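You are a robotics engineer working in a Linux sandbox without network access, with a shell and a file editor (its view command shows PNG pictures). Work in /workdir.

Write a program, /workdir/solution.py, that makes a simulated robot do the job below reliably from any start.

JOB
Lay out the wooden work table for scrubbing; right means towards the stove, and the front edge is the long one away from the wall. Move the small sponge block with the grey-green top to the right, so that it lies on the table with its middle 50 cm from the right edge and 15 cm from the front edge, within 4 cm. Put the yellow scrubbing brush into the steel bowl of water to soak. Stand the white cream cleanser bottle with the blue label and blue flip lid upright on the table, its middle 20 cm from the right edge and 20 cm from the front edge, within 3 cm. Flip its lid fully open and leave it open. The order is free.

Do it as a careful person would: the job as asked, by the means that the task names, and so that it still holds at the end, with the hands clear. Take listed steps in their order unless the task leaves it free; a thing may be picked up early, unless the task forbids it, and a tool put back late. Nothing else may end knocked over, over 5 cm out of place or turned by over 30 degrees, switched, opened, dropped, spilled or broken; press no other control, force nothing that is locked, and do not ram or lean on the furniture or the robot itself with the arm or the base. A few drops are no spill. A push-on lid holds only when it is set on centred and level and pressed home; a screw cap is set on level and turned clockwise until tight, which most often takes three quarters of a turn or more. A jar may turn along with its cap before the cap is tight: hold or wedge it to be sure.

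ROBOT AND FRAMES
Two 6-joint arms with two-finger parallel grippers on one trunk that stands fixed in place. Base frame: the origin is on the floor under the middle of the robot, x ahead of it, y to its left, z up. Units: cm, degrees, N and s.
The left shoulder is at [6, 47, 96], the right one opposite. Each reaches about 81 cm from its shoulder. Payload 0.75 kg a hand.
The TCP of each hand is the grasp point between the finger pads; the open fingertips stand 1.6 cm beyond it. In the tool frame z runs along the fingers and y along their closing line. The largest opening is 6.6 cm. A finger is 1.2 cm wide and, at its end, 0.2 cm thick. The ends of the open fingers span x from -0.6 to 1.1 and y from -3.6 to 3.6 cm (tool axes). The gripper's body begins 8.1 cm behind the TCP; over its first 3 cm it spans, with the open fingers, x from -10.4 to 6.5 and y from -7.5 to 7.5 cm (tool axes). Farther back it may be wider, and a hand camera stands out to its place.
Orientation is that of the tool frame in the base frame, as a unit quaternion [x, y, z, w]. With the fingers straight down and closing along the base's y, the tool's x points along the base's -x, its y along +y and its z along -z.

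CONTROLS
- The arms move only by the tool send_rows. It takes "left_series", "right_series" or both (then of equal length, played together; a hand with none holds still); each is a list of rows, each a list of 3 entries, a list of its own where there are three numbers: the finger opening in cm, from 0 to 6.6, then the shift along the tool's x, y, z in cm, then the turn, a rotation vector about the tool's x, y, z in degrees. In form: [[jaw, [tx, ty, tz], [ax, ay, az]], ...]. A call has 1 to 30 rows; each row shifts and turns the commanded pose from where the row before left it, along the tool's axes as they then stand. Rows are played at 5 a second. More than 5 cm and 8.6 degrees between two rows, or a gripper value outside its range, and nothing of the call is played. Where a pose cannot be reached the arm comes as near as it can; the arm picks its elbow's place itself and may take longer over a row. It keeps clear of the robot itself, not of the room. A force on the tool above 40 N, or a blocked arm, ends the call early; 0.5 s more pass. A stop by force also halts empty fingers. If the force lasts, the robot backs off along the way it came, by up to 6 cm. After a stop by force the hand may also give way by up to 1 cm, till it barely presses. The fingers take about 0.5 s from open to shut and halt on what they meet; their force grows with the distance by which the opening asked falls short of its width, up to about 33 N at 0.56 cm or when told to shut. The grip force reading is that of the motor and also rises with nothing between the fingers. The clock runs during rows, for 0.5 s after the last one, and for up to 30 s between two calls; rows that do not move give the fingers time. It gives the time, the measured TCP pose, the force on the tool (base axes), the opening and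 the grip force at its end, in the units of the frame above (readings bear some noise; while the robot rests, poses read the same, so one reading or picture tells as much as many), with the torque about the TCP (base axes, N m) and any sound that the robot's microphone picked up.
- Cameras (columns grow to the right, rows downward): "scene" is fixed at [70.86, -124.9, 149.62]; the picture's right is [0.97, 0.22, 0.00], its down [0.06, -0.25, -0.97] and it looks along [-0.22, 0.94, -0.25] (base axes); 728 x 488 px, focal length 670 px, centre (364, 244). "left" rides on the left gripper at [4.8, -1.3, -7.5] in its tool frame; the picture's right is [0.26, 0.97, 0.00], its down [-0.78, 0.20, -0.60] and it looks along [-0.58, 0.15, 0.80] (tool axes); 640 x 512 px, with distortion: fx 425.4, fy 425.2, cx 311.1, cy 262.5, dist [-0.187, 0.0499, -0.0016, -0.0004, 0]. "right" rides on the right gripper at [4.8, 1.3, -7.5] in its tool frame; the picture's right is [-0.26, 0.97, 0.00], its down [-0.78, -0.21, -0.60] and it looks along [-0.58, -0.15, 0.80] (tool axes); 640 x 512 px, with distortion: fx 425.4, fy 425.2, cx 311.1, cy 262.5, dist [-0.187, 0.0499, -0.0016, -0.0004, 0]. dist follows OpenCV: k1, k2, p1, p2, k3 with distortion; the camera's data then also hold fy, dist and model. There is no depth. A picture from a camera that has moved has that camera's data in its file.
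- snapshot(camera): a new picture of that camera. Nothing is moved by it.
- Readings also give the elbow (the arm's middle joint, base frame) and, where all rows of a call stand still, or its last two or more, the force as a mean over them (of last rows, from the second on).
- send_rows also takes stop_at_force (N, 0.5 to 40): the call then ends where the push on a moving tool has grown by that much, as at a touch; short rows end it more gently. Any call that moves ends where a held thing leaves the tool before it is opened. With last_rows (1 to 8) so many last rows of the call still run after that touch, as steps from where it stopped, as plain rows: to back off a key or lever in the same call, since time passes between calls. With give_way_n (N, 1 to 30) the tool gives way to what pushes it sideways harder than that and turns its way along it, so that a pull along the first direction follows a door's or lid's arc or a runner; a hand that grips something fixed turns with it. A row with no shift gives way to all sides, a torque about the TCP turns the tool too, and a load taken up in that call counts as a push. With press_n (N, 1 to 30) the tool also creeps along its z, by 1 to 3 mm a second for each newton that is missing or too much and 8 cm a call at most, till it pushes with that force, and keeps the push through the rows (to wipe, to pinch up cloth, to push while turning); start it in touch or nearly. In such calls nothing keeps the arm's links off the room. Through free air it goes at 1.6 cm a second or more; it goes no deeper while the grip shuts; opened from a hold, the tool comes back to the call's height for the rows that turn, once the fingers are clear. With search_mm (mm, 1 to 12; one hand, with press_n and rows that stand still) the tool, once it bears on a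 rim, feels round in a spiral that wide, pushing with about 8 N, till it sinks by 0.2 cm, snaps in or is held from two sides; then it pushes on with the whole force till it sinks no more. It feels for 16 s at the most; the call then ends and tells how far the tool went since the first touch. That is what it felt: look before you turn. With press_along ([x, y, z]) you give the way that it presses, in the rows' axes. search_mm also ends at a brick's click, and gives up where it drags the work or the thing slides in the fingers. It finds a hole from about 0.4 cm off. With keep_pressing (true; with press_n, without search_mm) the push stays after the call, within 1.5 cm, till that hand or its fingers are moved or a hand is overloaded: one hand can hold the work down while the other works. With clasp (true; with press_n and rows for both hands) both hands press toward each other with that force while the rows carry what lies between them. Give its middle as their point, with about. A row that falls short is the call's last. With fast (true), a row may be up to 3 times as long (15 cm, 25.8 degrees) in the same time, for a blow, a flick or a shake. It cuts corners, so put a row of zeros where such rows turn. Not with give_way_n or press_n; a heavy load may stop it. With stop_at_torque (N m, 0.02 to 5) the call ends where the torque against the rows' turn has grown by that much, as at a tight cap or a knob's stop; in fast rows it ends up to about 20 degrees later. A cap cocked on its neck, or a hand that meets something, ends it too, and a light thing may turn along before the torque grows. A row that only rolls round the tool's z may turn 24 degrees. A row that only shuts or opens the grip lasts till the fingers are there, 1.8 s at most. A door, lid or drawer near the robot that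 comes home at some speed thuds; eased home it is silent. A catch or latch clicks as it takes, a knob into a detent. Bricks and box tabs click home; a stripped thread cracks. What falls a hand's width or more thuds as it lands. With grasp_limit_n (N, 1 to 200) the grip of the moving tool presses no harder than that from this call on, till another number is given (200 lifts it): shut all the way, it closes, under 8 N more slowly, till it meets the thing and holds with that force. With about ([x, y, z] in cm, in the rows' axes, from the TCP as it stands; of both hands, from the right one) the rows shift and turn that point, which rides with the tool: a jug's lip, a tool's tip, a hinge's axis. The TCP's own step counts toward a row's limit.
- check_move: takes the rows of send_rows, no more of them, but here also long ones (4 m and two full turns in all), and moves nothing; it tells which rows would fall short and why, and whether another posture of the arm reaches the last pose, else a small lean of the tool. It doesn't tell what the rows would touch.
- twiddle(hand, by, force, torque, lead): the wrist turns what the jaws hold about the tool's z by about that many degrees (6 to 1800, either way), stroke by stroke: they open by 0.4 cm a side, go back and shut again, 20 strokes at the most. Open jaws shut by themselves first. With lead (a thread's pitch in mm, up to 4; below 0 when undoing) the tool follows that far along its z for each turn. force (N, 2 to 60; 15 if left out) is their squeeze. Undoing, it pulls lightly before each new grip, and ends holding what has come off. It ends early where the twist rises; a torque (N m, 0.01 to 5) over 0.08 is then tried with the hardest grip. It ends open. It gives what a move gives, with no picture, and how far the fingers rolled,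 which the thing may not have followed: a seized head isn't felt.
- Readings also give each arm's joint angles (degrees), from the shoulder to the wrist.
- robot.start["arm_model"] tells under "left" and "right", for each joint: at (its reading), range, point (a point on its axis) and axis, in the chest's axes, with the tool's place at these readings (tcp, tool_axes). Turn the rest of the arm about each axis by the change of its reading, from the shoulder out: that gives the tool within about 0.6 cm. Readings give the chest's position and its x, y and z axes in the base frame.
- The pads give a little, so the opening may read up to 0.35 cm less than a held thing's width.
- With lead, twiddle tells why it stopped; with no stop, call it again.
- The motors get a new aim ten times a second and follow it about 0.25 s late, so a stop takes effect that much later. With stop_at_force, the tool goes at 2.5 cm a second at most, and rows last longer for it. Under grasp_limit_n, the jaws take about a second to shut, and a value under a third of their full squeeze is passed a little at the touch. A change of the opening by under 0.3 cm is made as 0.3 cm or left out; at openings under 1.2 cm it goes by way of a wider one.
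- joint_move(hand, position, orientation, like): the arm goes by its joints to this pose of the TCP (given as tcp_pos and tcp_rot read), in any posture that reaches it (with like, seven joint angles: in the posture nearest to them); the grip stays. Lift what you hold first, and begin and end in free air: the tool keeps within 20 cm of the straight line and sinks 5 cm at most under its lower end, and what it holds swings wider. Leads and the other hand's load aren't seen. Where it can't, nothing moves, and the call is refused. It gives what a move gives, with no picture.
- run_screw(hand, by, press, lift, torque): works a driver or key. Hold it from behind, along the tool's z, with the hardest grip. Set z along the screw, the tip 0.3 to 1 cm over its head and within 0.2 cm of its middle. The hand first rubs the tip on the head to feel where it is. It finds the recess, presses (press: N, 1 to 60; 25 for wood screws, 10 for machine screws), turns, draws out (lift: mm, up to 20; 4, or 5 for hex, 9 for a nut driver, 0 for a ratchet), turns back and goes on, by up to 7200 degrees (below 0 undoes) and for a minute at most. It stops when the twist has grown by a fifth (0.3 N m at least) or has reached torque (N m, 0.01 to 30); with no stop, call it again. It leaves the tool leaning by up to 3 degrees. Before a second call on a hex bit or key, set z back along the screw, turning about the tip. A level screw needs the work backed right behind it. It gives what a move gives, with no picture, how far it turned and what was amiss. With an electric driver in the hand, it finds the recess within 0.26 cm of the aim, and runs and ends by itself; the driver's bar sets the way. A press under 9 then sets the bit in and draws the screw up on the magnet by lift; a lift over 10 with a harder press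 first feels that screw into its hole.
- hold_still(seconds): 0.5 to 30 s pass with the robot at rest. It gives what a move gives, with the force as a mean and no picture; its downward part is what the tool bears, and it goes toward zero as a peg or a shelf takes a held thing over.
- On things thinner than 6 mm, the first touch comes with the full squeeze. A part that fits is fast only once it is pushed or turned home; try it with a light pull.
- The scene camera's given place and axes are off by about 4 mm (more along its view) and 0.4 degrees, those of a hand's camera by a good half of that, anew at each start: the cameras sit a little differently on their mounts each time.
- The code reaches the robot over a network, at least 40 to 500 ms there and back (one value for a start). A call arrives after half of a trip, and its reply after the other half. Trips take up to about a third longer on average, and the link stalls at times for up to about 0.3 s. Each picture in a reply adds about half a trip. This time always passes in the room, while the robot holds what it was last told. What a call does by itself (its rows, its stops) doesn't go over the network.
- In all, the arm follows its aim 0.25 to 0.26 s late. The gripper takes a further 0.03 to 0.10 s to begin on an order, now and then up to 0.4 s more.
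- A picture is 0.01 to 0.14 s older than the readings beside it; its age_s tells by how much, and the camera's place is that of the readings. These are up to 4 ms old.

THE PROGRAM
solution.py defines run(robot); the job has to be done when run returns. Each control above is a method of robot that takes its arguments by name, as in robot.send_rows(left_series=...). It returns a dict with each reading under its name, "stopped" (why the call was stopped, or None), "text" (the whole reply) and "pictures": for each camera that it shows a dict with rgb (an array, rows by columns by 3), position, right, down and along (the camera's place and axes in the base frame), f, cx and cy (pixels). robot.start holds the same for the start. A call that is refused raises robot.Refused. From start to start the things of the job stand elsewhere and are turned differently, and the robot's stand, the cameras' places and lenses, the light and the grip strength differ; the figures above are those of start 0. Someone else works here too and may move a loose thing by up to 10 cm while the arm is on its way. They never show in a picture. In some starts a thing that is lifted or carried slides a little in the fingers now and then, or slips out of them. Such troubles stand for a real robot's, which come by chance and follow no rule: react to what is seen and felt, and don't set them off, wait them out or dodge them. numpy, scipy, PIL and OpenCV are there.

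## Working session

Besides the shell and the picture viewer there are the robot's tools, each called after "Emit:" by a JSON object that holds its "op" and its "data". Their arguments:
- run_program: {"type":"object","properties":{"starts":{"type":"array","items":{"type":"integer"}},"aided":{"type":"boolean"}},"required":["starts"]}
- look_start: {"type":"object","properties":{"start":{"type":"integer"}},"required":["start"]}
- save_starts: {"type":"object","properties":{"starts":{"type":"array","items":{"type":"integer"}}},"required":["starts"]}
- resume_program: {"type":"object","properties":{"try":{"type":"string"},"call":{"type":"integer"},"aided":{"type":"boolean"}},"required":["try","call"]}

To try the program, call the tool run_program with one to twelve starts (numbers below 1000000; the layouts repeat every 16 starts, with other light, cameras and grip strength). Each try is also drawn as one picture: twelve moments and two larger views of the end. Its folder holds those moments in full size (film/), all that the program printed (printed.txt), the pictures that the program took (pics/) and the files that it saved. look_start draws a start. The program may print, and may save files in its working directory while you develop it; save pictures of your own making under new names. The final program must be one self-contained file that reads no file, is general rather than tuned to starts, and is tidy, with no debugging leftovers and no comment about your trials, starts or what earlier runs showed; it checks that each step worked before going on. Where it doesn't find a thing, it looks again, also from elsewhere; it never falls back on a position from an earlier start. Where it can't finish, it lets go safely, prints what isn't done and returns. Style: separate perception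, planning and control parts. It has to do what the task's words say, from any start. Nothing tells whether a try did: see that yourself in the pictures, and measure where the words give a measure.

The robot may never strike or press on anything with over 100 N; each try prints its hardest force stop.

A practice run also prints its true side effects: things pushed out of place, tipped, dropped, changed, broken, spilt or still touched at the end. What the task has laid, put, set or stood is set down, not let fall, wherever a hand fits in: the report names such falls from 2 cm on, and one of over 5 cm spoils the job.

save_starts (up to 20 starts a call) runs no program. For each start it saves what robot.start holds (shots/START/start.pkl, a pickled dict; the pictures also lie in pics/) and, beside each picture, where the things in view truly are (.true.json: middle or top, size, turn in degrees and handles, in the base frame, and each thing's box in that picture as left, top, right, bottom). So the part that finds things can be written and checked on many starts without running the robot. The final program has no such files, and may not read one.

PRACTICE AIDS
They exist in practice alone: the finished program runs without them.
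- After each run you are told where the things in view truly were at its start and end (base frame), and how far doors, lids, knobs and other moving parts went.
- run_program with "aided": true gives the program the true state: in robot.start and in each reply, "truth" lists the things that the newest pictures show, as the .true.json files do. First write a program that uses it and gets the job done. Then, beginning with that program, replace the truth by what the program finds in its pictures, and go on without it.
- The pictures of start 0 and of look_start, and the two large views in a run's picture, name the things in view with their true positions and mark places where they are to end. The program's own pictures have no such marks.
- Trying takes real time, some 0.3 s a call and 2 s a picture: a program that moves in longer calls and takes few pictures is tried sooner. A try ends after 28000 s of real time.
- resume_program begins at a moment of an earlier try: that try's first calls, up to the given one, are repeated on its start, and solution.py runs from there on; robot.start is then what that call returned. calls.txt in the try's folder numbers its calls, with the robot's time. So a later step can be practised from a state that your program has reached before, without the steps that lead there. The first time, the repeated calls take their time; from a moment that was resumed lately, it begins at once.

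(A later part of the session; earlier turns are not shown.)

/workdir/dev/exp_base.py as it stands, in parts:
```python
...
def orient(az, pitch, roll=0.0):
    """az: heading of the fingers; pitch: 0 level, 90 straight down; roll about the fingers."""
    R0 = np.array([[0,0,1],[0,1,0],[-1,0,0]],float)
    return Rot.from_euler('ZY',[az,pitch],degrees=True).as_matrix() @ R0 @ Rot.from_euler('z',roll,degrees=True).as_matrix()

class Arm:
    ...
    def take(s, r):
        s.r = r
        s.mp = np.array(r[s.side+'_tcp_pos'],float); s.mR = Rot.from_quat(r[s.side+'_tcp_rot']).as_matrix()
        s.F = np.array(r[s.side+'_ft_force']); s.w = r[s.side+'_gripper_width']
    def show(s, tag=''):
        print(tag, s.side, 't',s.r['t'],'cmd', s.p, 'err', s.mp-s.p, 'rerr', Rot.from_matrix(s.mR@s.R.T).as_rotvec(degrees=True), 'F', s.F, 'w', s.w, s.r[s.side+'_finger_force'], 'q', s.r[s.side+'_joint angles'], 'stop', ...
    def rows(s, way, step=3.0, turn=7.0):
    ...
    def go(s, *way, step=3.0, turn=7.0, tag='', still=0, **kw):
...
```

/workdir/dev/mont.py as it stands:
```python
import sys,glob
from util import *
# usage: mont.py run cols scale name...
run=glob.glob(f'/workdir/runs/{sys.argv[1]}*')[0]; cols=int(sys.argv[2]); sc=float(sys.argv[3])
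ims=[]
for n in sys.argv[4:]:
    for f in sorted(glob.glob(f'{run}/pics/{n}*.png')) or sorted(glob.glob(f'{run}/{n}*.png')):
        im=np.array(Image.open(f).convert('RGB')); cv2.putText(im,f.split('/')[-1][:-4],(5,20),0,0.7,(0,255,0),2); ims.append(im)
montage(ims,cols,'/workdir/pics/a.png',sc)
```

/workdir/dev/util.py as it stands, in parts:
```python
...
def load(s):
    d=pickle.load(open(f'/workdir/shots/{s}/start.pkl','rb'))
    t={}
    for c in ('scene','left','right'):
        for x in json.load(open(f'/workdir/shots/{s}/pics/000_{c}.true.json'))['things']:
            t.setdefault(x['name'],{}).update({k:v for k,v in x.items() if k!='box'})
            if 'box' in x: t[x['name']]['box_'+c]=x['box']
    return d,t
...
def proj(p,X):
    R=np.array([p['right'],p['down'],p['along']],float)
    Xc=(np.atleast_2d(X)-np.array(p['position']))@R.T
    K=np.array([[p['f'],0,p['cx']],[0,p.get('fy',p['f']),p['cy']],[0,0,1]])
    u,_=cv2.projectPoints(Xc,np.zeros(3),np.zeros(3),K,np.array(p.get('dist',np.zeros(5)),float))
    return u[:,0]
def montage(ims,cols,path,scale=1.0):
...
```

View /workdir/pics/a.png

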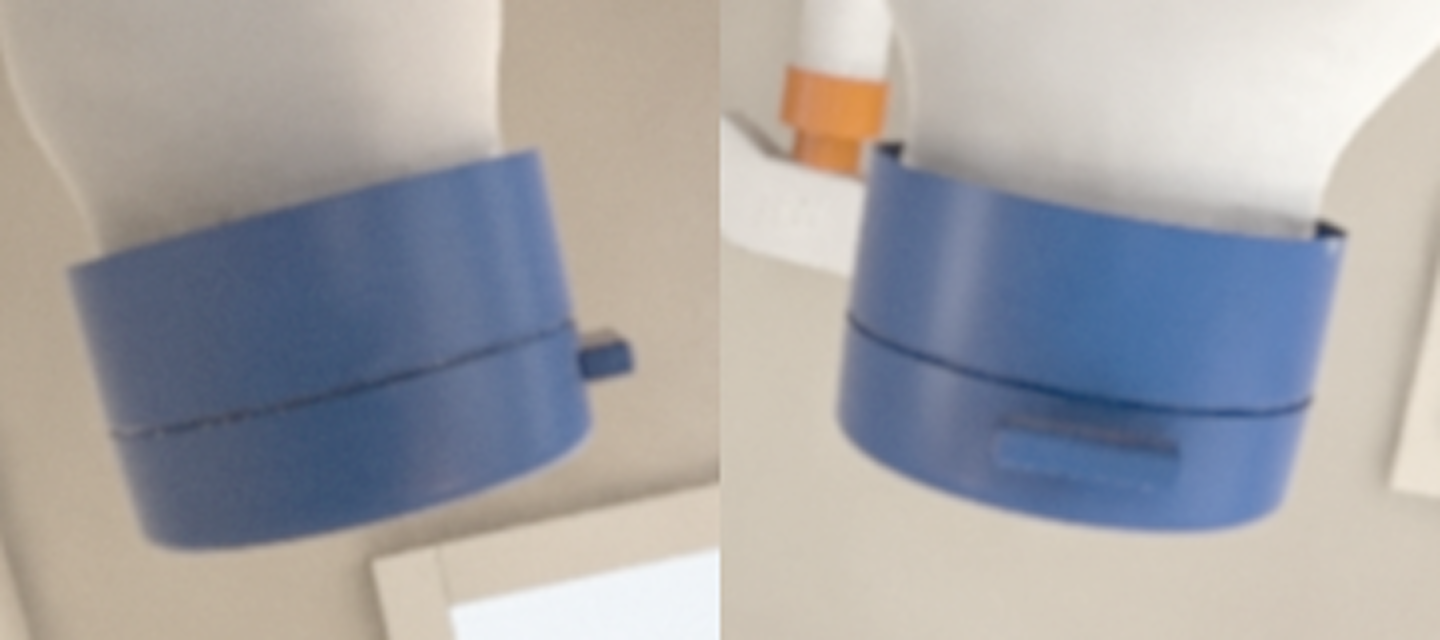

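```bash
cd /workdir/dev && cat >> exp_base.py <<'EOF'

SH={'left':np.array([6,47,96.]),'right':np.array([6,-47,96.])}
UP,FO,HA,OFF=np.hypot(30,6),30.0,20.0,np.degrees(np.arctan2(6,30))
def ik(side,p,R,q4ref=0):
    w=np.array(p)-HA*R[:,2]-SH[side]
    az=np.degrees(np.arctan2(w[1],w[0])); r=np.hypot(w[0],w[1]); d=np.hypot(r,w[2])
    if d>UP+FO: return None
    a=np.degrees(np.arccos((UP**2+d*d-FO**2)/(2*UP*d))); b=np.degrees(np.arccos((UP**2+FO**2-d*d)/(2*UP*FO)))
    q2=90-np.degrees(np.arctan2(w[2],r))-a-OFF; q3=180-b+OFF
    M=orient(az,q2+q3-90).T@R
    q4,q5,q6=Rot.from_matrix(M).as_euler('ZYZ',degrees=True)
    if abs((q4-q4ref+180)%360-180)>90: q4,q5,q6=(q4+360)%360-180,-q5,(q6+360)%360-180
    return np.array([az,q2,q3,q4,q5,q6])
def fk(side,q):
    Rz=Rot.from_euler('z',q[0],degrees=True).as_matrix()
    a=np.radians(q[1]+OFF); Rf=orient(q[0],q[1]+q[2]-90)
    w=SH[side]+Rz@[UP*np.sin(a),0,UP*np.cos(a)]+FO*Rf[:,2]
    R=Rf@Rot.from_euler('ZYZ',q[3:],degrees=True).as_matrix()
    return w+HA*R[:,2],R
EOF
cat > ../solution.py <<'EOF'
import sys; sys.path.insert(0,'/workdir/dev')
from exp_base import *
def run(robot):
    L,R=Arm(robot,'left'),Arm(robot,'right')
    def rep(A,tag):
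        qc=ik(A.side,A.p,A.R); qm=ik(A.side,A.mp,A.mR)
        print(f'{tag:8s} t {A.r["t"]:5.1f} err',A.mp-A.p,'dq',qc-qm,'F',A.F,'qm',qm, np.array(A.r[A.side+'_joint angles'])[[0,1,2+1,4,5,6]] if tag=='at' else '')
    Arm.show=lambda s,tag='':rep(s,tag)
    P=np.array([45,10,118.]); O=orient(-70,10)
    L.go((P+[0,10,0],orient(-50,40)),(P,O),tag='at')
    for i in range(4): L.take(robot.hold_still(seconds=1)); rep(L,'hold')
    L.take(robot.hold_still(seconds=10)); rep(L,'hold10')
    for ax in (2,0):
      for d in [0.5]*8+[-0.5]*10:
        L.go((L.p+np.eye(3)[ax]*d,None),tag=f'{"xyz"[ax]}{d}')
    for d in (3,-3,3,-3):
        L.go((L.p+[0,0,d],None),tag=f'z{d}')
        L.take(robot.hold_still(seconds=1)); rep(L,'hold')
        L.take(robot.hold_still(seconds=1)); rep(L,'hold')
EOF
```

```text
(no output)
```

Emit:
{"op": "run_program", "data": {"starts": [0], "aided": true}}

```text
start 0: the program ran to its end; ended at 70 s after 54 calls; force stops 0; side effects: none; picture: runs/003_start0/film.png
truly, at the start (base frame, cm): white scrub sponge middle [41.0, 48.5, 91.4]; work table top [61.0, 23.5, 90.0], turned -90.0 degrees; scrubbing brush middle [33.3, -7.9, 94.2], turned -24.0 degrees; steel mixing bowl middle [68.0, 26.4, 95.0], turned 91.0 degrees; cream cleanser middle [53.6, -1.7, 100.3], turned -90.0 degrees; cream cleanser flip lid middle [53.6, -1.7, 111.0], turned to -0.0 degrees (shut 0.0, open 150.0)
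truly, at the end (base frame, cm): white scrub sponge middle [41.0, 48.5, 91.4]; work table top [61.0, 23.5, 90.0], turned -90.0 degrees; scrubbing brush middle [33.3, -7.9, 94.2], turned -24.0 degrees; steel mixing bowl middle [68.0, 26.4, 95.0], turned 91.0 degrees; cream cleanser middle [53.6, -1.7, 100.3], turned -90.0 degrees; cream cleanser flip lid middle [53.6, -1.7, 111.0], turned to -0.0 degrees (shut 0.0, open 150.0); blue microfiber cloth middle [67.7, -15.9, 90.6], its own corners [[61.2, -33.3, 90.3], [62.5, -33.2, 91.0], [58.1, -1.3, 90.9], [57.9, -1.2, 90.3]], 52% lying open
truly, parts that move: cream cleanser flip lid turns from 0 (shut) to 150 (open) degrees: -0 at the start, -0 to -0 on the way, -0 at the end
 -1.66] dq [-0.05 -2.11  0.65 -0.94 -0.24  0.58] F [17.9 -7.9  3.1] qm [-29.02   6.86  94.05 -84.71  40.56  92.28] 
x-0.5    t  50.7 err [ 0.59 -0.38 -1.65] dq [ 0.01 -1.99  0.48 -0.87 -0.17  0.53] F [18.  -6.8  3.6] qm [-29.45   5.93  95.25 -85.07  40.11  92.64] 
x-0.5    t  51.6 err [ 0.65 -0.42 -1.68] dq [ 0.02 -2.12  0.51 -0.63 -0.11  0.25] F [17.2 -8.5  3. ] qm [-29.84   5.25  96.24 -85.6   39.66  93.21] 
x-0.5    t  52.5 err [ 0.64 -0.34 -1.69] dq [-0.05 -2.    0.35 -0.65 -0.1   0.17] F [16.7 -7.7  3.6] qm [-30.16   4.34  97.4  -85.87  39.26  93.57] 
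x-0.5    t  53.4 err [ 0.66 -0.42 -1.67] dq [ 0.09 -2.05  0.43 -0.67  0.16  0.26] F [16.9 -7.6  2.6] qm [-30.69   3.59  98.31 -86.13  38.59  93.75] 
z3       t  54.3 err [ 0.63 -0.49 -2.43] dq [ 0.3  -2.02 -0.78  0.03  0.66 -0.45] F [-0.6 -1.3 -8.4] qm [-30.91   2.83  94.64 -79.94  38.75  85.6 ] 
hold     t  56.0 err [ 0.62 -0.52 -2.2 ] dq [ 0.36 -1.97 -0.43 -0.41  0.67 -0.07] F [ 0.9  0.1 -7.4] qm [-30.96   2.78  94.29 -79.5   38.74  85.22] 
hold     t  57.7 err [ 0.59 -0.53 -2.09] dq [ 0.37 -1.92 -0.34 -0.44  0.61 -0.13] F [ 2.6 -1.3 -6.1] qm [-30.97   2.73  94.2  -79.48  38.8   85.28] 
z-3      t  58.6 err [ 0.24 -0.45 -0.8 ] dq [ 0.33 -1.2   0.69 -1.16  0.05  0.58] F [ 9.6 -6.1  4.6] qm [-30.93   2.74  98.05 -85.63  38.71  93.43] 
hold     t  60.2 err [ 0.2  -0.44 -0.93] dq [ 0.38 -1.14  0.31 -0.63  0.21  0.23] F [ 8.2 -4.3  3.3] qm [-30.98   2.68  98.43 -86.16  38.55  93.78] 
hold     t  61.9 err [ 0.19 -0.42 -0.97] dq [ 0.36 -1.12  0.21 -0.53  0.19  0.09] F [ 8.1 -3.7  3.9] qm [-30.96   2.66  98.53 -86.26  38.56  93.92] 
z3       t  62.8 err [ 0.46 -0.51 -2.35] dq [ 0.34 -1.87 -0.85  0.03  0.39 -0.36] F [ 0.6 -1.2 -8.2] qm [-30.94   2.68  94.71 -79.94  39.02  85.51] 
hold     t  64.5 err [ 0.49 -0.49 -2.14] dq [ 0.27 -1.86 -0.45 -0.46  0.22 -0.05] F [-0.6 -2.4 -8. ] qm [-30.88   2.67  94.31 -79.46  39.19  85.2 ] 
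hold     t  66.1 err [ 0.48 -0.49 -2.03] dq [ 0.31 -1.79 -0.39 -0.51  0.32 -0.06] F [ 1.7 -1.4 -8. ] qm [-30.91   2.59  94.25 -79.4   39.09  85.21] 
z-3      t  67.0 err [ 0.16 -0.41 -0.55] dq [ 0.28 -1.    0.76 -1.13 -0.14  0.63] F [ 8.8 -4.8  4.6] qm [-30.88   2.54  97.98 -85.66  38.9   93.38] 
hold     t  68.7 err [ 0.18 -0.37 -0.75] dq [ 0.24 -1.03  0.43 -0.72 -0.08  0.31] F [ 8.9 -4.9  3.3] qm [-30.84   2.58  98.31 -86.07  38.83  93.7 ] 
hold     t  70.4 err [ 0.18 -0.35 -0.79] dq [ 0.25 -0.99  0.36 -0.8   0.02  0.4 ] F [ 7.6 -4.5  3.1] qm [-30.85   2.54  98.38 -86.    38.73  93.6 ]
```

```bash
cd /workdir/runs; cut -c1-125 $(ls -d */ | tail -1)printed.txt; head -1 $(ls -d */ | tail -1)printed.txt
```

```text
at       t   4.1 err [0.   0.14 0.37] dq [ 0.01  0.41  0.42 -1.52  0.35  0.85] F [ 1.8 -0.4  6.5] qm [-29.83   2.44  94.76 -8
hold     t   5.7 err [0.03 0.   0.19] dq [ 0.08  0.09  0.42 -1.    0.23  0.78] F [-2.1  1.7  3.2] qm [-29.9    2.76  94.77 -8
hold     t   7.4 err [ 0.02 -0.02  0.15] dq [ 0.11  0.08  0.36 -0.92  0.28  0.67] F [-1.7  2.4  2.9] qm [-29.93   2.77  94.83
hold     t   9.1 err [ 0.   -0.01  0.11] dq [ 0.1   0.09  0.32 -0.99  0.22  0.75] F [-1.7  2.1  2.1] qm [-29.92   2.76  94.87
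hold     t  10.7 err [ 0.   -0.03  0.07] dq [ 0.13  0.05  0.35 -1.15  0.22  0.85] F [-3.1  2.   2.6] qm [-29.94   2.79  94.84
hold10   t  21.5 err [ 0.   -0.09 -0.1 ] dq [ 0.14 -0.12  0.3  -1.03  0.09  0.77] F [-3.8  1.4  1.9] qm [-29.96   2.97  94.89
z0.5     t  22.4 err [-0.05 -0.07 -0.77] dq [ 0.13 -0.25 -0.49 -0.73  0.04  0.19] F [-10.5   5.9  -6.5] qm [-29.95   2.97  94
z0.5     t  23.2 err [ 0.02 -0.11 -0.79] dq [ 0.21 -0.3  -0.53 -0.49  0.34  0.12] F [-11.3   5.5  -7.4] qm [-30.03   2.91  94
z0.5     t  24.1 err [ 0.06 -0.13 -1.05] dq [ 0.12 -0.53 -0.65 -0.27  0.06 -0.22] F [-8.7  3.6 -7.5] qm [-29.94   3.05  93.36
z0.5     t  25.0 err [ 0.07 -0.15 -1.01] dq [ 0.19 -0.48 -0.64 -0.32  0.23 -0.23] F [-10.7   4.8  -7. ] qm [-30.01   2.92  92
z0.5     t  25.9 err [ 0.12 -0.18 -1.2 ] dq [ 0.21 -0.59 -0.82 -0.16  0.35 -0.36] F [-8.9  4.6 -8.1] qm [-30.03   2.96  91.79
z0.5     t  26.7 err [ 0.11 -0.19 -1.28] dq [ 0.15 -0.68 -0.77 -0.27  0.05 -0.24] F [-7.8  3.6 -8.6] qm [-29.97   3.    90.85
z0.5     t  27.6 err [ 0.16 -0.17 -1.47] dq [ 0.13 -0.69 -1.1   0.07  0.2  -0.61] F [-6.   3.3 -8.2] qm [-29.95   2.99  90.26
z0.5     t  28.5 err [ 0.19 -0.14 -1.49] dq [ 0.1  -0.67 -1.04 -0.31  0.19 -0.24] F [-6.8  3.2 -8.7] qm [-29.92   2.95  89.27
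z-0.5    t  29.3 err [ 0.17 -0.19 -0.83] dq [ 0.13 -0.67  0.01 -1.   -0.08  0.53] F [ 1.4 -0.5  0.4] qm [-29.94   2.97  89.15
z-0.5    t  30.2 err [ 0.15 -0.21 -0.37] dq [ 0.15 -0.59  0.53 -1.09 -0.1   0.71] F [ 7.9 -4.   6.5] qm [-29.97   2.92  89.55
z-0.5    t  31.1 err [ 0.09 -0.22 -0.41] dq [ 0.14 -0.58  0.39 -0.82 -0.23  0.36] F [ 6.7 -4.   6.4] qm [-29.95   2.95  90.58
z-0.5    t  32.0 err [ 0.1  -0.21 -0.3 ] dq [ 0.13 -0.55  0.52 -0.91 -0.2   0.49] F [ 6.8 -3.4  5.6] qm [-29.95   2.99  91.33
z-0.5    t  32.9 err [ 0.04 -0.2  -0.25] dq [ 0.14 -0.45  0.45 -0.86 -0.21  0.42] F [ 6.3 -2.   6.8] qm [-29.96   2.96  92.26
z-0.5    t  33.8 err [-0.01 -0.16 -0.24] dq [ 0.18 -0.28  0.33 -1.11 -0.06  0.65] F [ 7.  -2.2  6.3] qm [-30.     2.89  93.22
z-0.5    t  34.6 err [-0.01 -0.17  0.  ] dq [ 0.15 -0.25  0.56 -0.92 -0.15  0.53] F [ 5.1 -1.1  6.9] qm [-29.97   2.97  93.82
z-0.5    t  35.5 err [-0.05 -0.13  0.07] dq [ 0.17 -0.08  0.4  -0.77 -0.01  0.46] F [ 4.  -0.5  5.9] qm [-29.99   2.93  94.79
z-0.5    t  36.4 err [-0.07 -0.11  0.33] dq [ 0.14  0.04  0.69 -1.1  -0.09  0.7 ] F [ 2.5 -0.4  6.8] qm [-29.96   2.95  95.29
z-0.5    t  37.3 err [-0.14 -0.1   0.37] dq [ 0.15  0.15  0.59 -1.05 -0.14  0.73] F [ 1.3 -0.3  6.4] qm [-29.97   2.99  96.16
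x0.5     t  38.2 err [-0.27 -0.05 -0.28] dq [ 0.25  0.26 -0.45 -0.75  0.16  0.3 ] F [-11.3   5.7  -2.5] qm [-29.69   3.69  96
x0.5     t  39.0 err [-0.26 -0.11 -0.35] dq [ 0.29  0.13 -0.46 -0.51  0.13  0.09] F [-15.    7.3  -5.5] qm [-29.36   4.62  95
x0.5     t  39.9 err [-0.25 -0.13 -0.42] dq [ 0.39  0.18 -0.66 -0.3   0.46 -0.13] F [-15.3   6.6  -5.3] qm [-29.1    5.39  94
x0.5     t  40.8 err [-0.26 -0.12 -0.44] dq [ 0.32  0.14 -0.61 -0.41  0.25 -0.14] F [-15.9   7.2  -5.3] qm [-28.68   6.25  93
x0.5     t  41.6 err [-0.26 -0.12 -0.36] dq [ 0.36  0.21 -0.54 -0.6   0.37  0.22] F [-15.3   7.   -5.8] qm [-28.37   7.    92
x0.5     t  42.5 err [-0.27 -0.05 -0.48] dq [ 0.27  0.26 -0.84 -0.32  0.31 -0.17] F [-16.    7.9  -5.5] qm [-27.94   7.79  91
x0.5     t  43.4 err [-0.28 -0.08 -0.44] dq [ 0.29  0.25 -0.79 -0.27  0.28 -0.23] F [-16.6   6.6  -5.6] qm [-27.63   8.64  90
x0.5     t  44.3 err [-0.28  0.01 -0.43] dq [ 0.21  0.38 -0.96 -0.22  0.29 -0.31] F [-15.8   6.4  -5.6] qm [-27.23   9.36  89
x-0.5    t  45.2 err [ 0.22  0.01 -0.43] dq [-0.12 -0.47  0.19 -0.56 -0.06  0.09] F [ 4.8 -1.   4.4] qm [-27.23   9.36  89.05
x-0.5    t  46.1 err [ 0.47 -0.14 -1.16] dq [-0.15 -1.35  0.42 -0.9  -0.26  0.47] F [14.3 -6.1  4.1] qm [-27.53   9.39  89.95
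x-0.5    t  47.0 err [ 0.66 -0.26 -1.79] dq [-0.15 -2.04  0.48 -1.03 -0.34  0.63] F [18.7 -7.3  3.1] qm [-27.86   9.25  91.  
x-0.5    t  47.8 err [ 0.69 -0.32 -1.81] dq [-0.09 -2.13  0.49 -0.82 -0.22  0.39] F [18.3 -7.6  2.4] qm [-28.26   8.52  92.09
x-0.5    t  48.7 err [ 0.61 -0.33 -1.74] dq [-0.02 -1.96  0.25 -0.46 -0.08  0.09] F [18.2 -7.2  2. ] qm [-28.69   7.52  93.4 
x-0.5    t  49.6 err [ 0.67 -0.37 -1.66] dq [-0.05 -2.11  0.65 -0.94 -0.24  0.58] F [17.9 -7.9  3.1] qm [-29.02   6.86  94.05
x-0.5    t  50.7 err [ 0.59 -0.38 -1.65] dq [ 0.01 -1.99  0.48 -0.87 -0.17  0.53] F [18.  -6.8  3.6] qm [-29.45   5.93  95.25
x-0.5    t  51.6 err [ 0.65 -0.42 -1.68] dq [ 0.02 -2.12  0.51 -0.63 -0.11  0.25] F [17.2 -8.5  3. ] qm [-29.84   5.25  96.24
x-0.5    t  52.5 err [ 0.64 -0.34 -1.69] dq [-0.05 -2.    0.35 -0.65 -0.1   0.17] F [16.7 -7.7  3.6] qm [-30.16   4.34  97.4 
x-0.5    t  53.4 err [ 0.66 -0.42 -1.67] dq [ 0.09 -2.05  0.43 -0.67  0.16  0.26] F [16.9 -7.6  2.6] qm [-30.69   3.59  98.31
z3       t  54.3 err [ 0.63 -0.49 -2.43] dq [ 0.3  -2.02 -0.78  0.03  0.66 -0.45] F [-0.6 -1.3 -8.4] qm [-30.91   2.83  94.64
hold     t  56.0 err [ 0.62 -0.52 -2.2 ] dq [ 0.36 -1.97 -0.43 -0.41  0.67 -0.07] F [ 0.9  0.1 -7.4] qm [-30.96   2.78  94.29
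hold     t  57.7 err [ 0.59 -0.53 -2.09] dq [ 0.37 -1.92 -0.34 -0.44  0.61 -0.13] F [ 2.6 -1.3 -6.1] qm [-30.97   2.73  94.2 
z-3      t  58.6 err [ 0.24 -0.45 -0.8 ] dq [ 0.33 -1.2   0.69 -1.16  0.05  0.58] F [ 9.6 -6.1  4.6] qm [-30.93   2.74  98.05
hold     t  60.2 err [ 0.2  -0.44 -0.93] dq [ 0.38 -1.14  0.31 -0.63  0.21  0.23] F [ 8.2 -4.3  3.3] qm [-30.98   2.68  98.43
hold     t  61.9 err [ 0.19 -0.42 -0.97] dq [ 0.36 -1.12  0.21 -0.53  0.19  0.09] F [ 8.1 -3.7  3.9] qm [-30.96   2.66  98.53
z3       t  62.8 err [ 0.46 -0.51 -2.35] dq [ 0.34 -1.87 -0.85  0.03  0.39 -0.36] F [ 0.6 -1.2 -8.2] qm [-30.94   2.68  94.71
hold     t  64.5 err [ 0.49 -0.49 -2.14] dq [ 0.27 -1.86 -0.45 -0.46  0.22 -0.05] F [-0.6 -2.4 -8. ] qm [-30.88   2.67  94.31
hold     t  66.1 err [ 0.48 -0.49 -2.03] dq [ 0.31 -1.79 -0.39 -0.51  0.32 -0.06] F [ 1.7 -1.4 -8. ] qm [-30.91   2.59  94.25
z-3      t  67.0 err [ 0.16 -0.41 -0.55] dq [ 0.28 -1.    0.76 -1.13 -0.14  0.63] F [ 8.8 -4.8  4.6] qm [-30.88   2.54  97.98
hold     t  68.7 err [ 0.18 -0.37 -0.75] dq [ 0.24 -1.03  0.43 -0.72 -0.08  0.31] F [ 8.9 -4.9  3.3] qm [-30.84   2.58  98.31
hold     t  70.4 err [ 0.18 -0.35 -0.79] dq [ 0.25 -0.99  0.36 -0.8   0.02  0.4 ] F [ 7.6 -4.5  3.1] qm [-30.85   2.54  98.38
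at       t   4.1 err [0.   0.14 0.37] dq [ 0.01  0.41  0.42 -1.52  0.35  0.85] F [ 1.8 -0.4  6.5] qm [-29.83   2.44  94.76 -82.48  39.36  89.72] [ 29.8   2.5  94.6  82.3  39.4 -89.6]
```

```bash
cd /workdir/dev && python3 -c "
from util import *
def lc(p,X,r=1):
    u=proj(p,X).round().astype(int); im=p['rgb'].astype(float); out=[]
    for a,b in u:
        if r<=a<im.shape[1]-r and r<=b<im.shape[0]-r: out.append(im[b-r:b+r+1,a-r:a+r+1].reshape(-1,3).mean(0))
    return np.array(out)
def box(p,b,f=0.25):
    l,t,r,bo=b; w=r-l;h=bo-t
    return p['rgb'][int(t+f*h):int(bo-f*h)+1,int(l+f*w):int(r-f*w)+1].reshape(-1,3).astype(float)
def ch(c):
    c=np.log(np.atleast_2d(c)+4); return np.median(np.c_[c[:,0]-c[:,1],c[:,2]-c[:,1],c[:,1]],0)
np.set_printoptions(precision=2,suppress=True,floatmode='fixed',sign=' ')
for s in range(16):
    d,t=load(s); p=d['pictures']['scene']
    g=np.array([[x,y,90] for x in range(32,70,2) for y in range(-30,60,3)])
    w=ch(lc(p,g))
    br=box(p,t['scrubbing brush']['box_scene'],0); L=np.log(br+4); k=(L[:,0]-L[:,1]<w[0]-0.1)&(L[:,2]-L[:,1]<w[1]-0.05)
    pl=d['pictures']['left']; wl=ch(pl['rgb'][20:100].reshape(-1,3).astype(float))
    print(f'{s:2d} wood',w,'brush',ch(br[k])-w,'cap',ch(box(p,t['cream cleanser flip lid']['box_scene']))-w,'cloth',ch(lc(p,np.array([[70,-15,91]]),3))-w,'| L wood',wl,'sp',ch(box(pl,t['white scrub sponge']['box_left'],.35))-wl)
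"
```

```text
 0 wood [ 0.20 -0.35  4.78] brush [-0.11 -0.06 -0.97] cap [-0.46  0.74 -0.45] cloth [-0.38  0.57 -0.00] | L wood [ 0.27 -0.43  5.07] sp [-0.31  0.29  0.14]
 1 wood [ 0.22 -0.35  4.94] brush [ nan  nan  nan] cap [-0.67  0.90 -0.36] cloth [-0.33  0.53  0.01] | L wood [ 0.28 -0.44  4.84] sp [-0.29  0.31  0.15]
 2 wood [ 0.23 -0.36  4.65] brush [-0.13 -0.18 -1.25] cap [-0.51  0.77 -0.50] cloth [-0.41  0.60  0.05] | L wood [ 0.26 -0.44  4.78] sp [-0.32  0.30  0.13]
 3 wood [ 0.23 -0.39  4.74] brush [-0.10 -0.10  0.41] cap [-0.51  0.77 -0.63] cloth [-0.38  0.59 -0.04] | L wood [ 0.26 -0.41  4.88] sp [-0.32  0.29  0.24]
 4 wood [ 0.16 -0.32  5.05] brush [ nan  nan  nan] cap [-0.53  0.79 -0.66] cloth [-0.39  0.57 -0.05] | L wood [ 0.24 -0.39  4.87] sp [-0.31  0.30  0.20]
 5 wood [ 0.28 -0.40  4.52] brush [-0.10 -0.07  0.43] cap [-0.47  0.77 -0.17] cloth [-0.43  0.63  0.03] | L wood [ 0.29 -0.43  4.82] sp [-0.31  0.29  0.14]
numpy/_core/fromnumeric.py:3860: RuntimeWarning: Mean of empty slice.
  return _methods._mean(a, axis=axis, dtype=dtype,
numpy/_core/_methods.py:136: RuntimeWarning: invalid value encountered in divide
  ret = um.true_divide(
Traceback (most recent call last):
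  File "<string>", line 20, in <module>
    print(f'{s:2d} wood',w,'brush',ch(br[k])-w,'cap',ch(box(p,t['cream cleanser flip lid']['box_scene']))-w,'cloth',ch(lc(p,np.array([[70,-15,91]]),3))-w,'| L wood',wl,'sp',ch(box(pl,t['white scrub sponge']['box_left'],.35))-wl)
                                                                                                                    ~~^^^^^^^^^^^^^^^^^^^^^^^^^^^^^^^^^
  File "<string>", line 12, in ch
    c=np.log(np.atleast_2d(c)+4); return np.median(np.c_[c[:,0]-c[:,1],c[:,2]-c[:,1],c[:,1]],0)
                                                         ~^^^^^
IndexError: index 0 is out of bounds for axis 1 with size 0
```

```bash
cd /workdir/dev && python3 -c "
from util import *
ims=[]
for c in ('left','right'):
  acc=0
  for s in range(16):
    d,t=load(s); p=d['pictures'][c]
    g=p['rgb'].astype(float).max(2)
    acc=acc+(g<75)
  from scipy.spatial.transform import Rotation as Rot
  R=Rot.from_quat(d[c+'_tcp_rot']).as_matrix(); P=np.array(d[c+'_tcp_pos'])
  print(c,(p['position']-P)@R, np.array([p['right'],p['down'],p['along']])@R)
  im=np.dstack([(255-acc*12).astype(np.uint8)]*3)
  for y in (-3.3,3.3):
    for z in (1.6,0,-2,-4):
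      u=proj(p,P+np.array([[-0.6,y,z],[0.6,y,z]])@R.T).round().astype(int)
      cv2.line(im,tuple(u[0]),tuple(u[1]),(255,0,0),1)
  ims.append(im)
montage(ims,2,'/workdir/pics/a.png',1)
"
```

```text
left [ 4.80767642 -1.18533863 -7.53369231] [[ 0.25448788  0.96701802 -0.00183382]
 [-0.77623905  0.20323362 -0.59676008]
 [-0.57683304  0.1533436   0.80236384]]
right [ 4.73552256  1.22482581 -7.57418826] [[-0.2556968   0.96679893 -0.00226779]
 [-0.77573524 -0.20658825 -0.59625312]
 [-0.57682597 -0.15079134  0.80275671]]
```

View /workdir/pics/a.png

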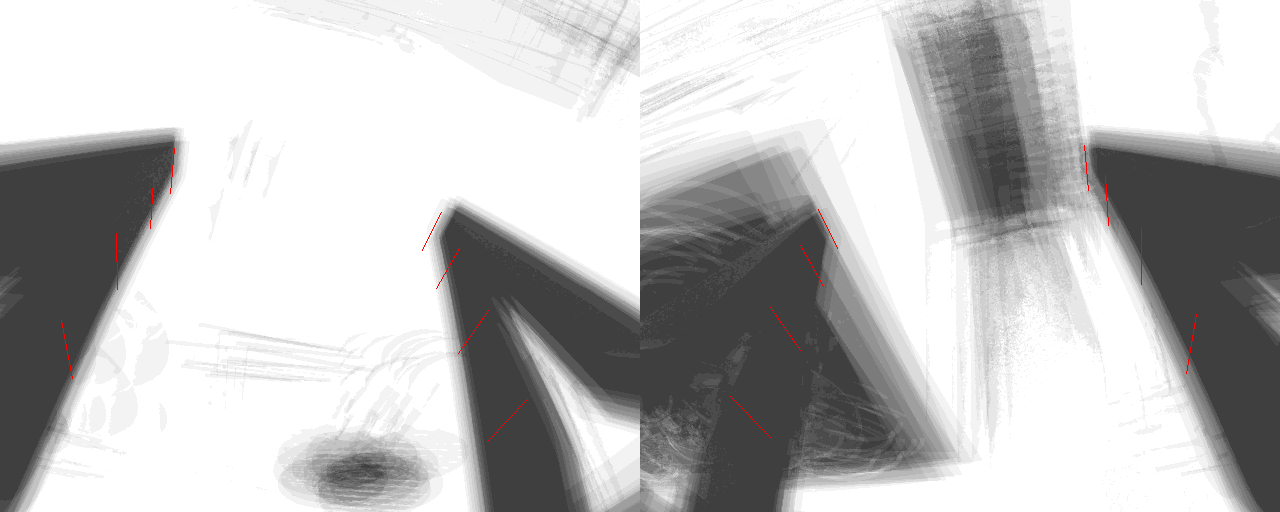

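```bash
cd /workdir/dev && cat >> exp_base.py <<'EOF'
LOG=[]
def jgo(A,p,R,step=4.0):
    q0=ik(A.side,A.p,A.R); q1=ik2(A.side,p,R); q0=ik2(A.side,A.p,A.R)
    n=int(max(2,np.ceil(np.abs((q1-q0)*[1,1,1,.6,.6,.6]).max()/step*1.0)))
    A.go(*[fk(A.side,q0+(q1-q0)*k/n) for k in range(1,n+1)],step=4.9,turn=8.5)
    qm=ik2(A.side,A.mp,A.mR)
    LOG.append(dict(side=A.side,q0=q0.tolist(),q1=q1.tolist(),qm=qm.tolist()))
def ik2(side,p,R):
    q=ik(side,p,R)
    if q[4]<0: q=ik(side,p,R,180)
    return q
EOF
cat > ../solution.py <<'EOF'
import sys; sys.path.insert(0,'/workdir/dev')
from exp_base import *
def run(robot):
    L,R=Arm(robot,'left'),Arm(robot,'right')
    Arm.show=lambda s,tag='':None
    json.dump(robot.start['truth'],open('truth.json','w'))
    def look(A,p,O):
        jgo(A,p,O); robot.snapshot(camera=A.side)
    look(R,[28,-28,122],orient(45,90))
    look(R,[38,-22,130],orient(38,35,165))
    look(R,[42,-30,128],orient(25,40,165))
    jgo(R,[30,-36,115],orient(-80,90))
    look(R,[31,-35,100],orient(-80,90))
    jgo(R,[30,-36,115],orient(-80,90))
    look(L,[33,33,122],orient(-25,90))
    look(L,[44,30,130],orient(-25,35,-165))
    look(L,[36,46,126],orient(0,50,-165))
    jgo(L,[50,25,118],orient(-25,45))
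    jgo(L,[60,25,116],orient(-25,45))
    jgo(L,[45,35,116],orient(-20,55))
    jgo(L,[40,48,104],orient(0,90))
    robot.snapshot(camera='left')
    look(L,[41,47,98],orient(-5,90,90))
    json.dump(LOG,open('log.json','w'))
EOF
```

```text
(no output)
```

Emit:
{"op": "run_program", "data": {"starts": [0,1,2,3,5,6,9,10,11,12,14,15], "aided": true}}

```text
start 0: the program ran to its end; ended at 45 s after 23 calls; force stops 0; side effects: none; picture: runs/004_start0/film.png
truly, at the start (base frame, cm): white scrub sponge middle [41.0, 48.5, 91.4]; work table top [61.0, 23.5, 90.0], turned -90.0 degrees; scrubbing brush middle [33.3, -7.9, 94.2], turned -24.0 degrees; steel mixing bowl middle [68.0, 26.4, 95.0], turned 91.0 degrees; cream cleanser middle [53.6, -1.7, 100.3], turned -90.0 degrees; cream cleanser flip lid middle [53.6, -1.7, 111.0], turned to -0.0 degrees (shut 0.0, open 150.0)
truly, at the end (base frame, cm): white scrub sponge middle [41.0, 48.5, 91.4]; work table top [61.0, 23.5, 90.0], turned -90.0 degrees; scrubbing brush middle [33.3, -7.9, 94.2], turned -24.0 degrees; steel mixing bowl middle [68.0, 26.4, 95.0], turned 91.0 degrees; cream cleanser middle [53.6, -1.7, 100.3], turned -90.0 degrees; cream cleanser flip lid middle [53.6, -1.7, 111.0], turned to -0.0 degrees (shut 0.0, open 150.0); spoon rest middle [65.3, 70.0, 91.1], turned 0.0 degrees
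truly, parts that move: cream cleanser flip lid turns from 0 (shut) to 150 (open) degrees: -0 at the start, -0 to -0 on the way, -0 at the end; cooktop spray trigger turns from 0 (shut) to 24 (open) degrees: -0 at the start, -0 to -0 on the way, -0 at the end; kitchen cleaner spray bottle trigger turns from 0 (shut) to 20 (open) degrees: -0 at the start, -0 to -0 on the way, -0 at the end

start 1: the program ran to its end; ended at 42 s after 23 calls; force stops 0; side effects: none; picture: runs/004_start1/film.png
truly, at the start (base frame, cm): white scrub sponge middle [41.0, 48.5, 91.4]; scrubbing brush middle [32.4, -22.7, 94.2], turned 17.0 degrees; steel mixing bowl middle [59.8, 29.4, 95.0], turned 11.0 degrees; cream cleanser middle [50.1, 0.7, 100.3], turned -90.0 degrees; cream cleanser flip lid middle [50.1, 0.7, 111.0], turned to -0.0 degrees (shut 0.0, open 150.0)
truly, at the end (base frame, cm): white scrub sponge middle [41.0, 48.5, 91.4]; scrubbing brush middle [32.4, -22.7, 94.2], turned 17.0 degrees; steel mixing bowl middle [59.8, 29.4, 95.0], turned 11.0 degrees; cream cleanser middle [50.1, 0.7, 100.3], turned -90.0 degrees; cream cleanser flip lid middle [50.1, 0.7, 111.0], turned to -0.0 degrees (shut 0.0, open 150.0); scouring pad middle [67.0, 53.5, 90.5]
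truly, parts that move: cream cleanser flip lid turns from 0 (shut) to 150 (open) degrees: -0 at the start, -0 to -0 on the way, -0 at the end; cooktop spray trigger turns from 0 (shut) to 24 (open) degrees: -0 at the start, -0 to -0 on the way, -0 at the end; kitchen cleaner spray bottle trigger turns from 0 (shut) to 20 (open) degrees: -0 at the start, -0 to -0 on the way, -0 at the end

start 2: the program ran to its end; ended at 45 s after 23 calls; force stops 0; side effects: none; picture: runs/004_start2/film.png
truly, at the start (base frame, cm): white scrub sponge middle [41.0, 48.5, 91.4]; scrubbing brush middle [30.7, -13.0, 94.2], turned 72.0 degrees; steel mixing bowl middle [58.9, 21.7, 95.0], turned -155.0 degrees; cream cleanser middle [47.3, 0.1, 100.3], turned -90.0 degrees; cream cleanser flip lid middle [47.3, 0.1, 111.0], turned to -0.0 degrees (shut 0.0, open 150.0)
truly, at the end (base frame, cm): white scrub sponge middle [41.0, 48.5, 91.4]; scrubbing brush middle [30.7, -13.0, 94.2], turned 72.0 degrees; steel mixing bowl middle [58.9, 21.7, 95.0], turned -155.0 degrees; cream cleanser middle [47.3, 0.1, 100.3], turned -90.0 degrees; cream cleanser flip lid middle [47.3, 0.1, 111.0], turned to -0.0 degrees (shut 0.0, open 150.0); scouring pad middle [67.0, 53.5, 90.5]; spoon rest middle [65.3, 70.0, 91.1], turned 0.0 degrees
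truly, parts that move: cream cleanser flip lid turns from 0 (shut) to 150 (open) degrees: -0 at the start, -0 to -0 on the way, -0 at the end; cooktop spray trigger turns from 0 (shut) to 24 (open) degrees: -0 at the start, -0 to -0 on the way, -0 at the end

start 3: the program ran to its end; ended at 42 s after 23 calls; force stops 0; side effects: none; picture: runs/004_start3/film.png
truly, at the start (base frame, cm): white scrub sponge middle [46.0, 43.5, 91.4]; work table top [66.0, 18.5, 90.0], turned -90.0 degrees; scrubbing brush middle [49.1, -20.4, 94.2], turned -113.0 degrees; steel mixing bowl middle [69.8, 19.8, 95.0], turned 66.0 degrees; cream cleanser middle [51.4, -5.6, 100.3], turned -90.0 degrees; cream cleanser flip lid middle [51.4, -5.6, 111.0], turned to -0.0 degrees (shut 0.0, open 150.0)
truly, at the end (base frame, cm): white scrub sponge middle [46.0, 43.5, 91.4]; work table top [66.0, 18.5, 90.0], turned -90.0 degrees; scrubbing brush middle [49.1, -20.4, 94.2], turned -113.0 degrees; steel mixing bowl middle [69.8, 19.8, 95.0], turned 66.0 degrees; cream cleanser middle [51.4, -5.6, 100.3], turned -90.0 degrees; cream cleanser flip lid middle [51.4, -5.6, 111.0], turned to -0.0 degrees (shut 0.0, open 150.0); spoon rest middle [70.3, 65.0, 91.1], turned 0.0 degrees
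truly, parts that move: cream cleanser flip lid turns from 0 (shut) to 150 (open) degrees: -0 at the start, -0 to -0 on the way, -0 at the end

start 5: the program ran to its end; ended at 47 s after 23 calls; force stops 0; side effects: none; picture: runs/004_start5/film.png
truly, at the start (base frame, cm): white scrub sponge middle [41.0, 48.5, 91.4]; work table top [61.0, 23.5, 90.0], turned -90.0 degrees; scrubbing brush middle [47.1, -23.8, 94.2], turned 141.0 degrees; steel mixing bowl middle [53.1, 23.5, 95.0], turned 43.0 degrees; cream cleanser middle [49.7, -1.6, 100.3], turned -90.0 degrees; cream cleanser flip lid middle [49.7, -1.6, 111.0], turned to -0.0 degrees (shut 0.0, open 150.0)
truly, at the end (base frame, cm): white scrub sponge middle [41.0, 48.5, 91.4]; work table top [61.0, 23.5, 90.0], turned -90.0 degrees; scrubbing brush middle [47.1, -23.8, 94.2], turned 141.0 degrees; steel mixing bowl middle [53.1, 23.5, 95.0], turned 43.0 degrees; cream cleanser middle [49.7, -1.6, 100.3], turned -90.0 degrees; cream cleanser flip lid middle [49.7, -1.6, 111.0], turned to -0.0 degrees (shut 0.0, open 150.0); scouring pad middle [67.0, 53.5, 90.5]; spoon rest middle [65.3, 70.0, 91.1], turned 0.0 degrees
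truly, parts that move: cream cleanser flip lid turns from 0 (shut) to 150 (open) degrees: -0 at the start, -0 to -0 on the way, -0 at the end; cooktop spray trigger turns from 0 (shut) to 24 (open) degrees: -0 at the start, -0 to -0 on the way, -0 at the end; kitchen cleaner spray bottle trigger turns from 0 (shut) to 20 (open) degrees: -0 at the start, -0 to -0 on the way, -0 at the end

start 6: the program ran to its end; ended at 48 s after 23 calls; force stops 0; side effects: none; picture: runs/004_start6/film.png
truly, at the start (base frame, cm): white scrub sponge middle [46.0, 48.5, 91.4]; scrubbing brush middle [33.4, -10.9, 94.2], turned -79.0 degrees; steel mixing bowl middle [70.0, 20.9, 95.0], turned -65.0 degrees; cream cleanser middle [51.8, 2.0, 100.3], turned -90.0 degrees; cream cleanser flip lid middle [51.8, 2.0, 111.0], turned to -0.0 degrees (shut 0.0, open 150.0)
truly, at the end (base frame, cm): white scrub sponge middle [46.0, 48.5, 91.4]; scrubbing brush middle [33.4, -10.9, 94.2], turned -79.0 degrees; steel mixing bowl middle [70.0, 20.9, 95.0], turned -65.0 degrees; cream cleanser middle [51.8, 2.0, 100.3], turned -90.0 degrees; cream cleanser flip lid middle [51.8, 2.0, 111.0], turned to -0.0 degrees (shut 0.0, open 150.0); scouring pad middle [72.0, 53.5, 90.5]; spoon rest middle [70.3, 70.0, 91.1], turned 0.0 degrees
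truly, parts that move: cream cleanser flip lid turns from 0 (shut) to 150 (open) degrees: -0 at the start, -0 to -0 on the way, -0 at the end

start 9: the program ran to its end; ended at 42 s after 23 calls; force stops 0; side effects: none; picture: runs/004_start9/film.png
truly, at the start (base frame, cm): white scrub sponge middle [41.0, 48.5, 91.4]; scrubbing brush middle [31.1, -24.3, 94.2], turned 5.0 degrees; steel mixing bowl middle [62.2, 27.7, 95.0], turned 3.0 degrees; cream cleanser middle [46.8, -1.4, 100.3], turned -90.0 degrees; cream cleanser flip lid middle [46.8, -1.4, 111.0], turned to -0.0 degrees (shut 0.0, open 150.0)
truly, at the end (base frame, cm): white scrub sponge middle [41.0, 48.5, 91.4]; scrubbing brush middle [31.1, -24.3, 94.2], turned 5.0 degrees; steel mixing bowl middle [62.2, 27.7, 95.0], turned 3.0 degrees; cream cleanser middle [46.8, -1.4, 100.3], turned -90.0 degrees; cream cleanser flip lid middle [46.8, -1.4, 111.0], turned to -0.0 degrees (shut 0.0, open 150.0); scouring pad middle [67.0, 53.5, 90.5]
truly, parts that move: cream cleanser flip lid turns from 0 (shut) to 150 (open) degrees: -0 at the start, -0 to -0 on the way, -0 at the end; cooktop spray trigger turns from 0 (shut) to 24 (open) degrees: -0 at the start, -0 to -0 on the way, -0 at the end; kitchen cleaner spray bottle trigger turns from 0 (shut) to 20 (open) degrees: -0 at the start, -0 to -0 on the way, -0 at the end

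start 10: the program ran to its end; ended at 44 s after 23 calls; force stops 0; side effects: none; picture: runs/004_start10/film.png
truly, at the start (base frame, cm): white scrub sponge middle [46.0, 43.5, 91.4]; scrubbing brush middle [34.6, -14.1, 94.2], turned -120.0 degrees; steel mixing bowl middle [68.4, 19.0, 95.0], turned -111.0 degrees; cream cleanser middle [56.0, -3.9, 100.3], turned -90.0 degrees; cream cleanser flip lid middle [56.0, -3.9, 111.0], turned to -0.0 degrees (shut 0.0, open 150.0)
truly, at the end (base frame, cm): white scrub sponge middle [46.0, 43.5, 91.4]; scrubbing brush middle [34.6, -14.1, 94.2], turned -120.0 degrees; steel mixing bowl middle [68.4, 19.0, 95.0], turned -111.0 degrees; cream cleanser middle [56.0, -3.9, 100.3], turned -90.0 degrees; cream cleanser flip lid middle [56.0, -3.9, 111.0], turned to -0.0 degrees (shut 0.0, open 150.0); spoon rest middle [70.3, 65.0, 91.1], turned 0.0 degrees
truly, parts that move: cream cleanser flip lid turns from 0 (shut) to 150 (open) degrees: -0 at the start, -0 to -0 on the way, -0 at the end

start 11: the program ran to its end; ended at 44 s after 23 calls; force stops 0; side effects: none; picture: runs/004_start11/film.png
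truly, at the start (base frame, cm): white scrub sponge middle [41.0, 48.5, 91.4]; work table top [61.0, 23.5, 90.0], turned -90.0 degrees; scrubbing brush middle [33.6, -3.6, 94.2], turned -169.0 degrees; steel mixing bowl middle [52.0, 19.4, 95.0], turned -69.0 degrees; cream cleanser middle [49.1, -0.2, 100.3], turned -90.0 degrees; cream cleanser flip lid middle [49.1, -0.2, 111.0], turned to -0.0 degrees (shut 0.0, open 150.0)
truly, at the end (base frame, cm): white scrub sponge middle [41.0, 48.5, 91.4]; work table top [61.0, 23.5, 90.0], turned -90.0 degrees; scrubbing brush middle [33.6, -3.6, 94.2], turned -169.0 degrees; steel mixing bowl middle [52.0, 19.4, 95.0], turned -69.0 degrees; cream cleanser middle [49.1, -0.2, 100.3], turned -90.0 degrees; cream cleanser flip lid middle [49.1, -0.2, 111.0], turned to -0.0 degrees (shut 0.0, open 150.0); scouring pad middle [67.0, 53.5, 90.5]; spoon rest middle [65.3, 70.0, 91.1], turned 0.0 degrees
truly, parts that move: cream cleanser flip lid turns from 0 (shut) to 150 (open) degrees: -0 at the start, -0 to -0 on the way, -0 at the end; cooktop spray trigger turns from 0 (shut) to 24 (open) degrees: -0 at the start, -0 to -0 on the way, -0 at the end

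start 12: the program ran to its end; ended at 48 s after 23 calls; force stops 0; side effects: none; picture: runs/004_start12/film.png
truly, at the start (base frame, cm): white scrub sponge middle [46.0, 43.5, 91.4]; scrubbing brush middle [53.7, -16.3, 94.2], turned 179.0 degrees; steel mixing bowl middle [61.3, 15.6, 95.0], turned 107.0 degrees; cream cleanser middle [55.8, -5.3, 100.3], turned -90.0 degrees; cream cleanser flip lid middle [55.8, -5.3, 111.0], turned to -0.0 degrees (shut 0.0, open 150.0)
truly, at the end (base frame, cm): white scrub sponge middle [46.0, 43.5, 91.4]; scrubbing brush middle [53.7, -16.3, 94.2], turned 179.0 degrees; steel mixing bowl middle [61.3, 15.6, 95.0], turned 107.0 degrees; cream cleanser middle [55.8, -5.3, 100.3], turned -90.0 degrees; cream cleanser flip lid middle [55.8, -5.3, 111.0], turned to -0.0 degrees (shut 0.0, open 150.0); scouring pad middle [72.0, 48.5, 90.5]; spoon rest middle [70.3, 65.0, 91.1], turned 0.0 degrees
truly, parts that move: cream cleanser flip lid turns from 0 (shut) to 150 (open) degrees: -0 at the start, -0 to -0 on the way, -0 at the end

start 14: the program ran to its end; ended at 48 s after 23 calls; force stops 0; side effects: none; picture: runs/004_start14/film.png
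truly, at the start (base frame, cm): white scrub sponge middle [41.0, 48.5, 91.4]; work table top [61.0, 23.5, 90.0], turned -90.0 degrees; scrubbing brush middle [35.5, -2.7, 94.2], turned -27.0 degrees; steel mixing bowl middle [53.2, 21.6, 95.0], turned 149.0 degrees; cream cleanser middle [53.9, -0.9, 100.3], turned -90.0 degrees; cream cleanser flip lid middle [53.9, -0.9, 111.0], turned to -0.0 degrees (shut 0.0, open 150.0)
truly, at the end (base frame, cm): white scrub sponge middle [41.0, 48.5, 91.4]; work table top [61.0, 23.5, 90.0], turned -90.0 degrees; scrubbing brush middle [35.5, -2.7, 94.2], turned -27.0 degrees; steel mixing bowl middle [53.2, 21.6, 95.0], turned 149.0 degrees; cream cleanser middle [53.9, -0.9, 100.3], turned -90.0 degrees; cream cleanser flip lid middle [53.9, -0.9, 111.0], turned to -0.0 degrees (shut 0.0, open 150.0)
truly, parts that move: cream cleanser flip lid turns from 0 (shut) to 150 (open) degrees: -0 at the start, -0 to -0 on the way, -0 at the end; cooktop spray trigger turns from 0 (shut) to 24 (open) degrees: -0 at the start, -0 to -0 on the way, -0 at the end

start 15: the program ran to its end; ended at 44 s after 23 calls; force stops 0; side effects: none; picture: runs/004_start15/film.png
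truly, at the start (base frame, cm): white scrub sponge middle [41.0, 43.5, 91.4]; work table top [61.0, 18.5, 90.0], turned -90.0 degrees; scrubbing brush middle [49.6, -19.5, 94.2], turned 59.0 degrees; steel mixing bowl middle [66.0, 21.0, 95.0], turned 77.0 degrees; cream cleanser middle [51.7, -3.2, 100.3], turned -90.0 degrees; cream cleanser flip lid middle [51.7, -3.2, 111.0], turned to -0.0 degrees (shut 0.0, open 150.0); scouring pad middle [67.0, 48.5, 90.5]
truly, at the end (base frame, cm): white scrub sponge middle [41.0, 43.5, 91.4]; work table top [61.0, 18.5, 90.0], turned -90.0 degrees; scrubbing brush middle [49.6, -19.5, 94.2], turned 59.0 degrees; steel mixing bowl middle [66.0, 21.0, 95.0], turned 77.0 degrees; cream cleanser middle [51.7, -3.2, 100.3], turned -90.0 degrees; cream cleanser flip lid middle [51.7, -3.2, 111.0], turned to -0.0 degrees (shut 0.0, open 150.0); spoon rest middle [65.3, 65.0, 91.1], turned 0.0 degrees
truly, parts that move: cream cleanser flip lid turns from 0 (shut) to 150 (open) degrees: -0 at the start, -0 to -0 on the way, -0 at the end; cooktop spray trigger turns from 0 (shut) to 24 (open) degrees: -0 at the start, -0 to -0 on the way, -0 at the end
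```

```bash
cd /workdir/dev; ls ../runs/004_start0/pics | grep png | tr '\n' ' '; python3 mont.py 004_start0 3 0.7 $(ls ../runs/004_start0/pics | grep png | grep -v ^000 | cut -c1-3)
```

```text
000_left.png 000_right.png 000_scene.png 002_right.png 005_right.png 007_right.png 011_right.png 014_left.png 017_left.png 019_left.png 026_left.png 028_left.png 
```

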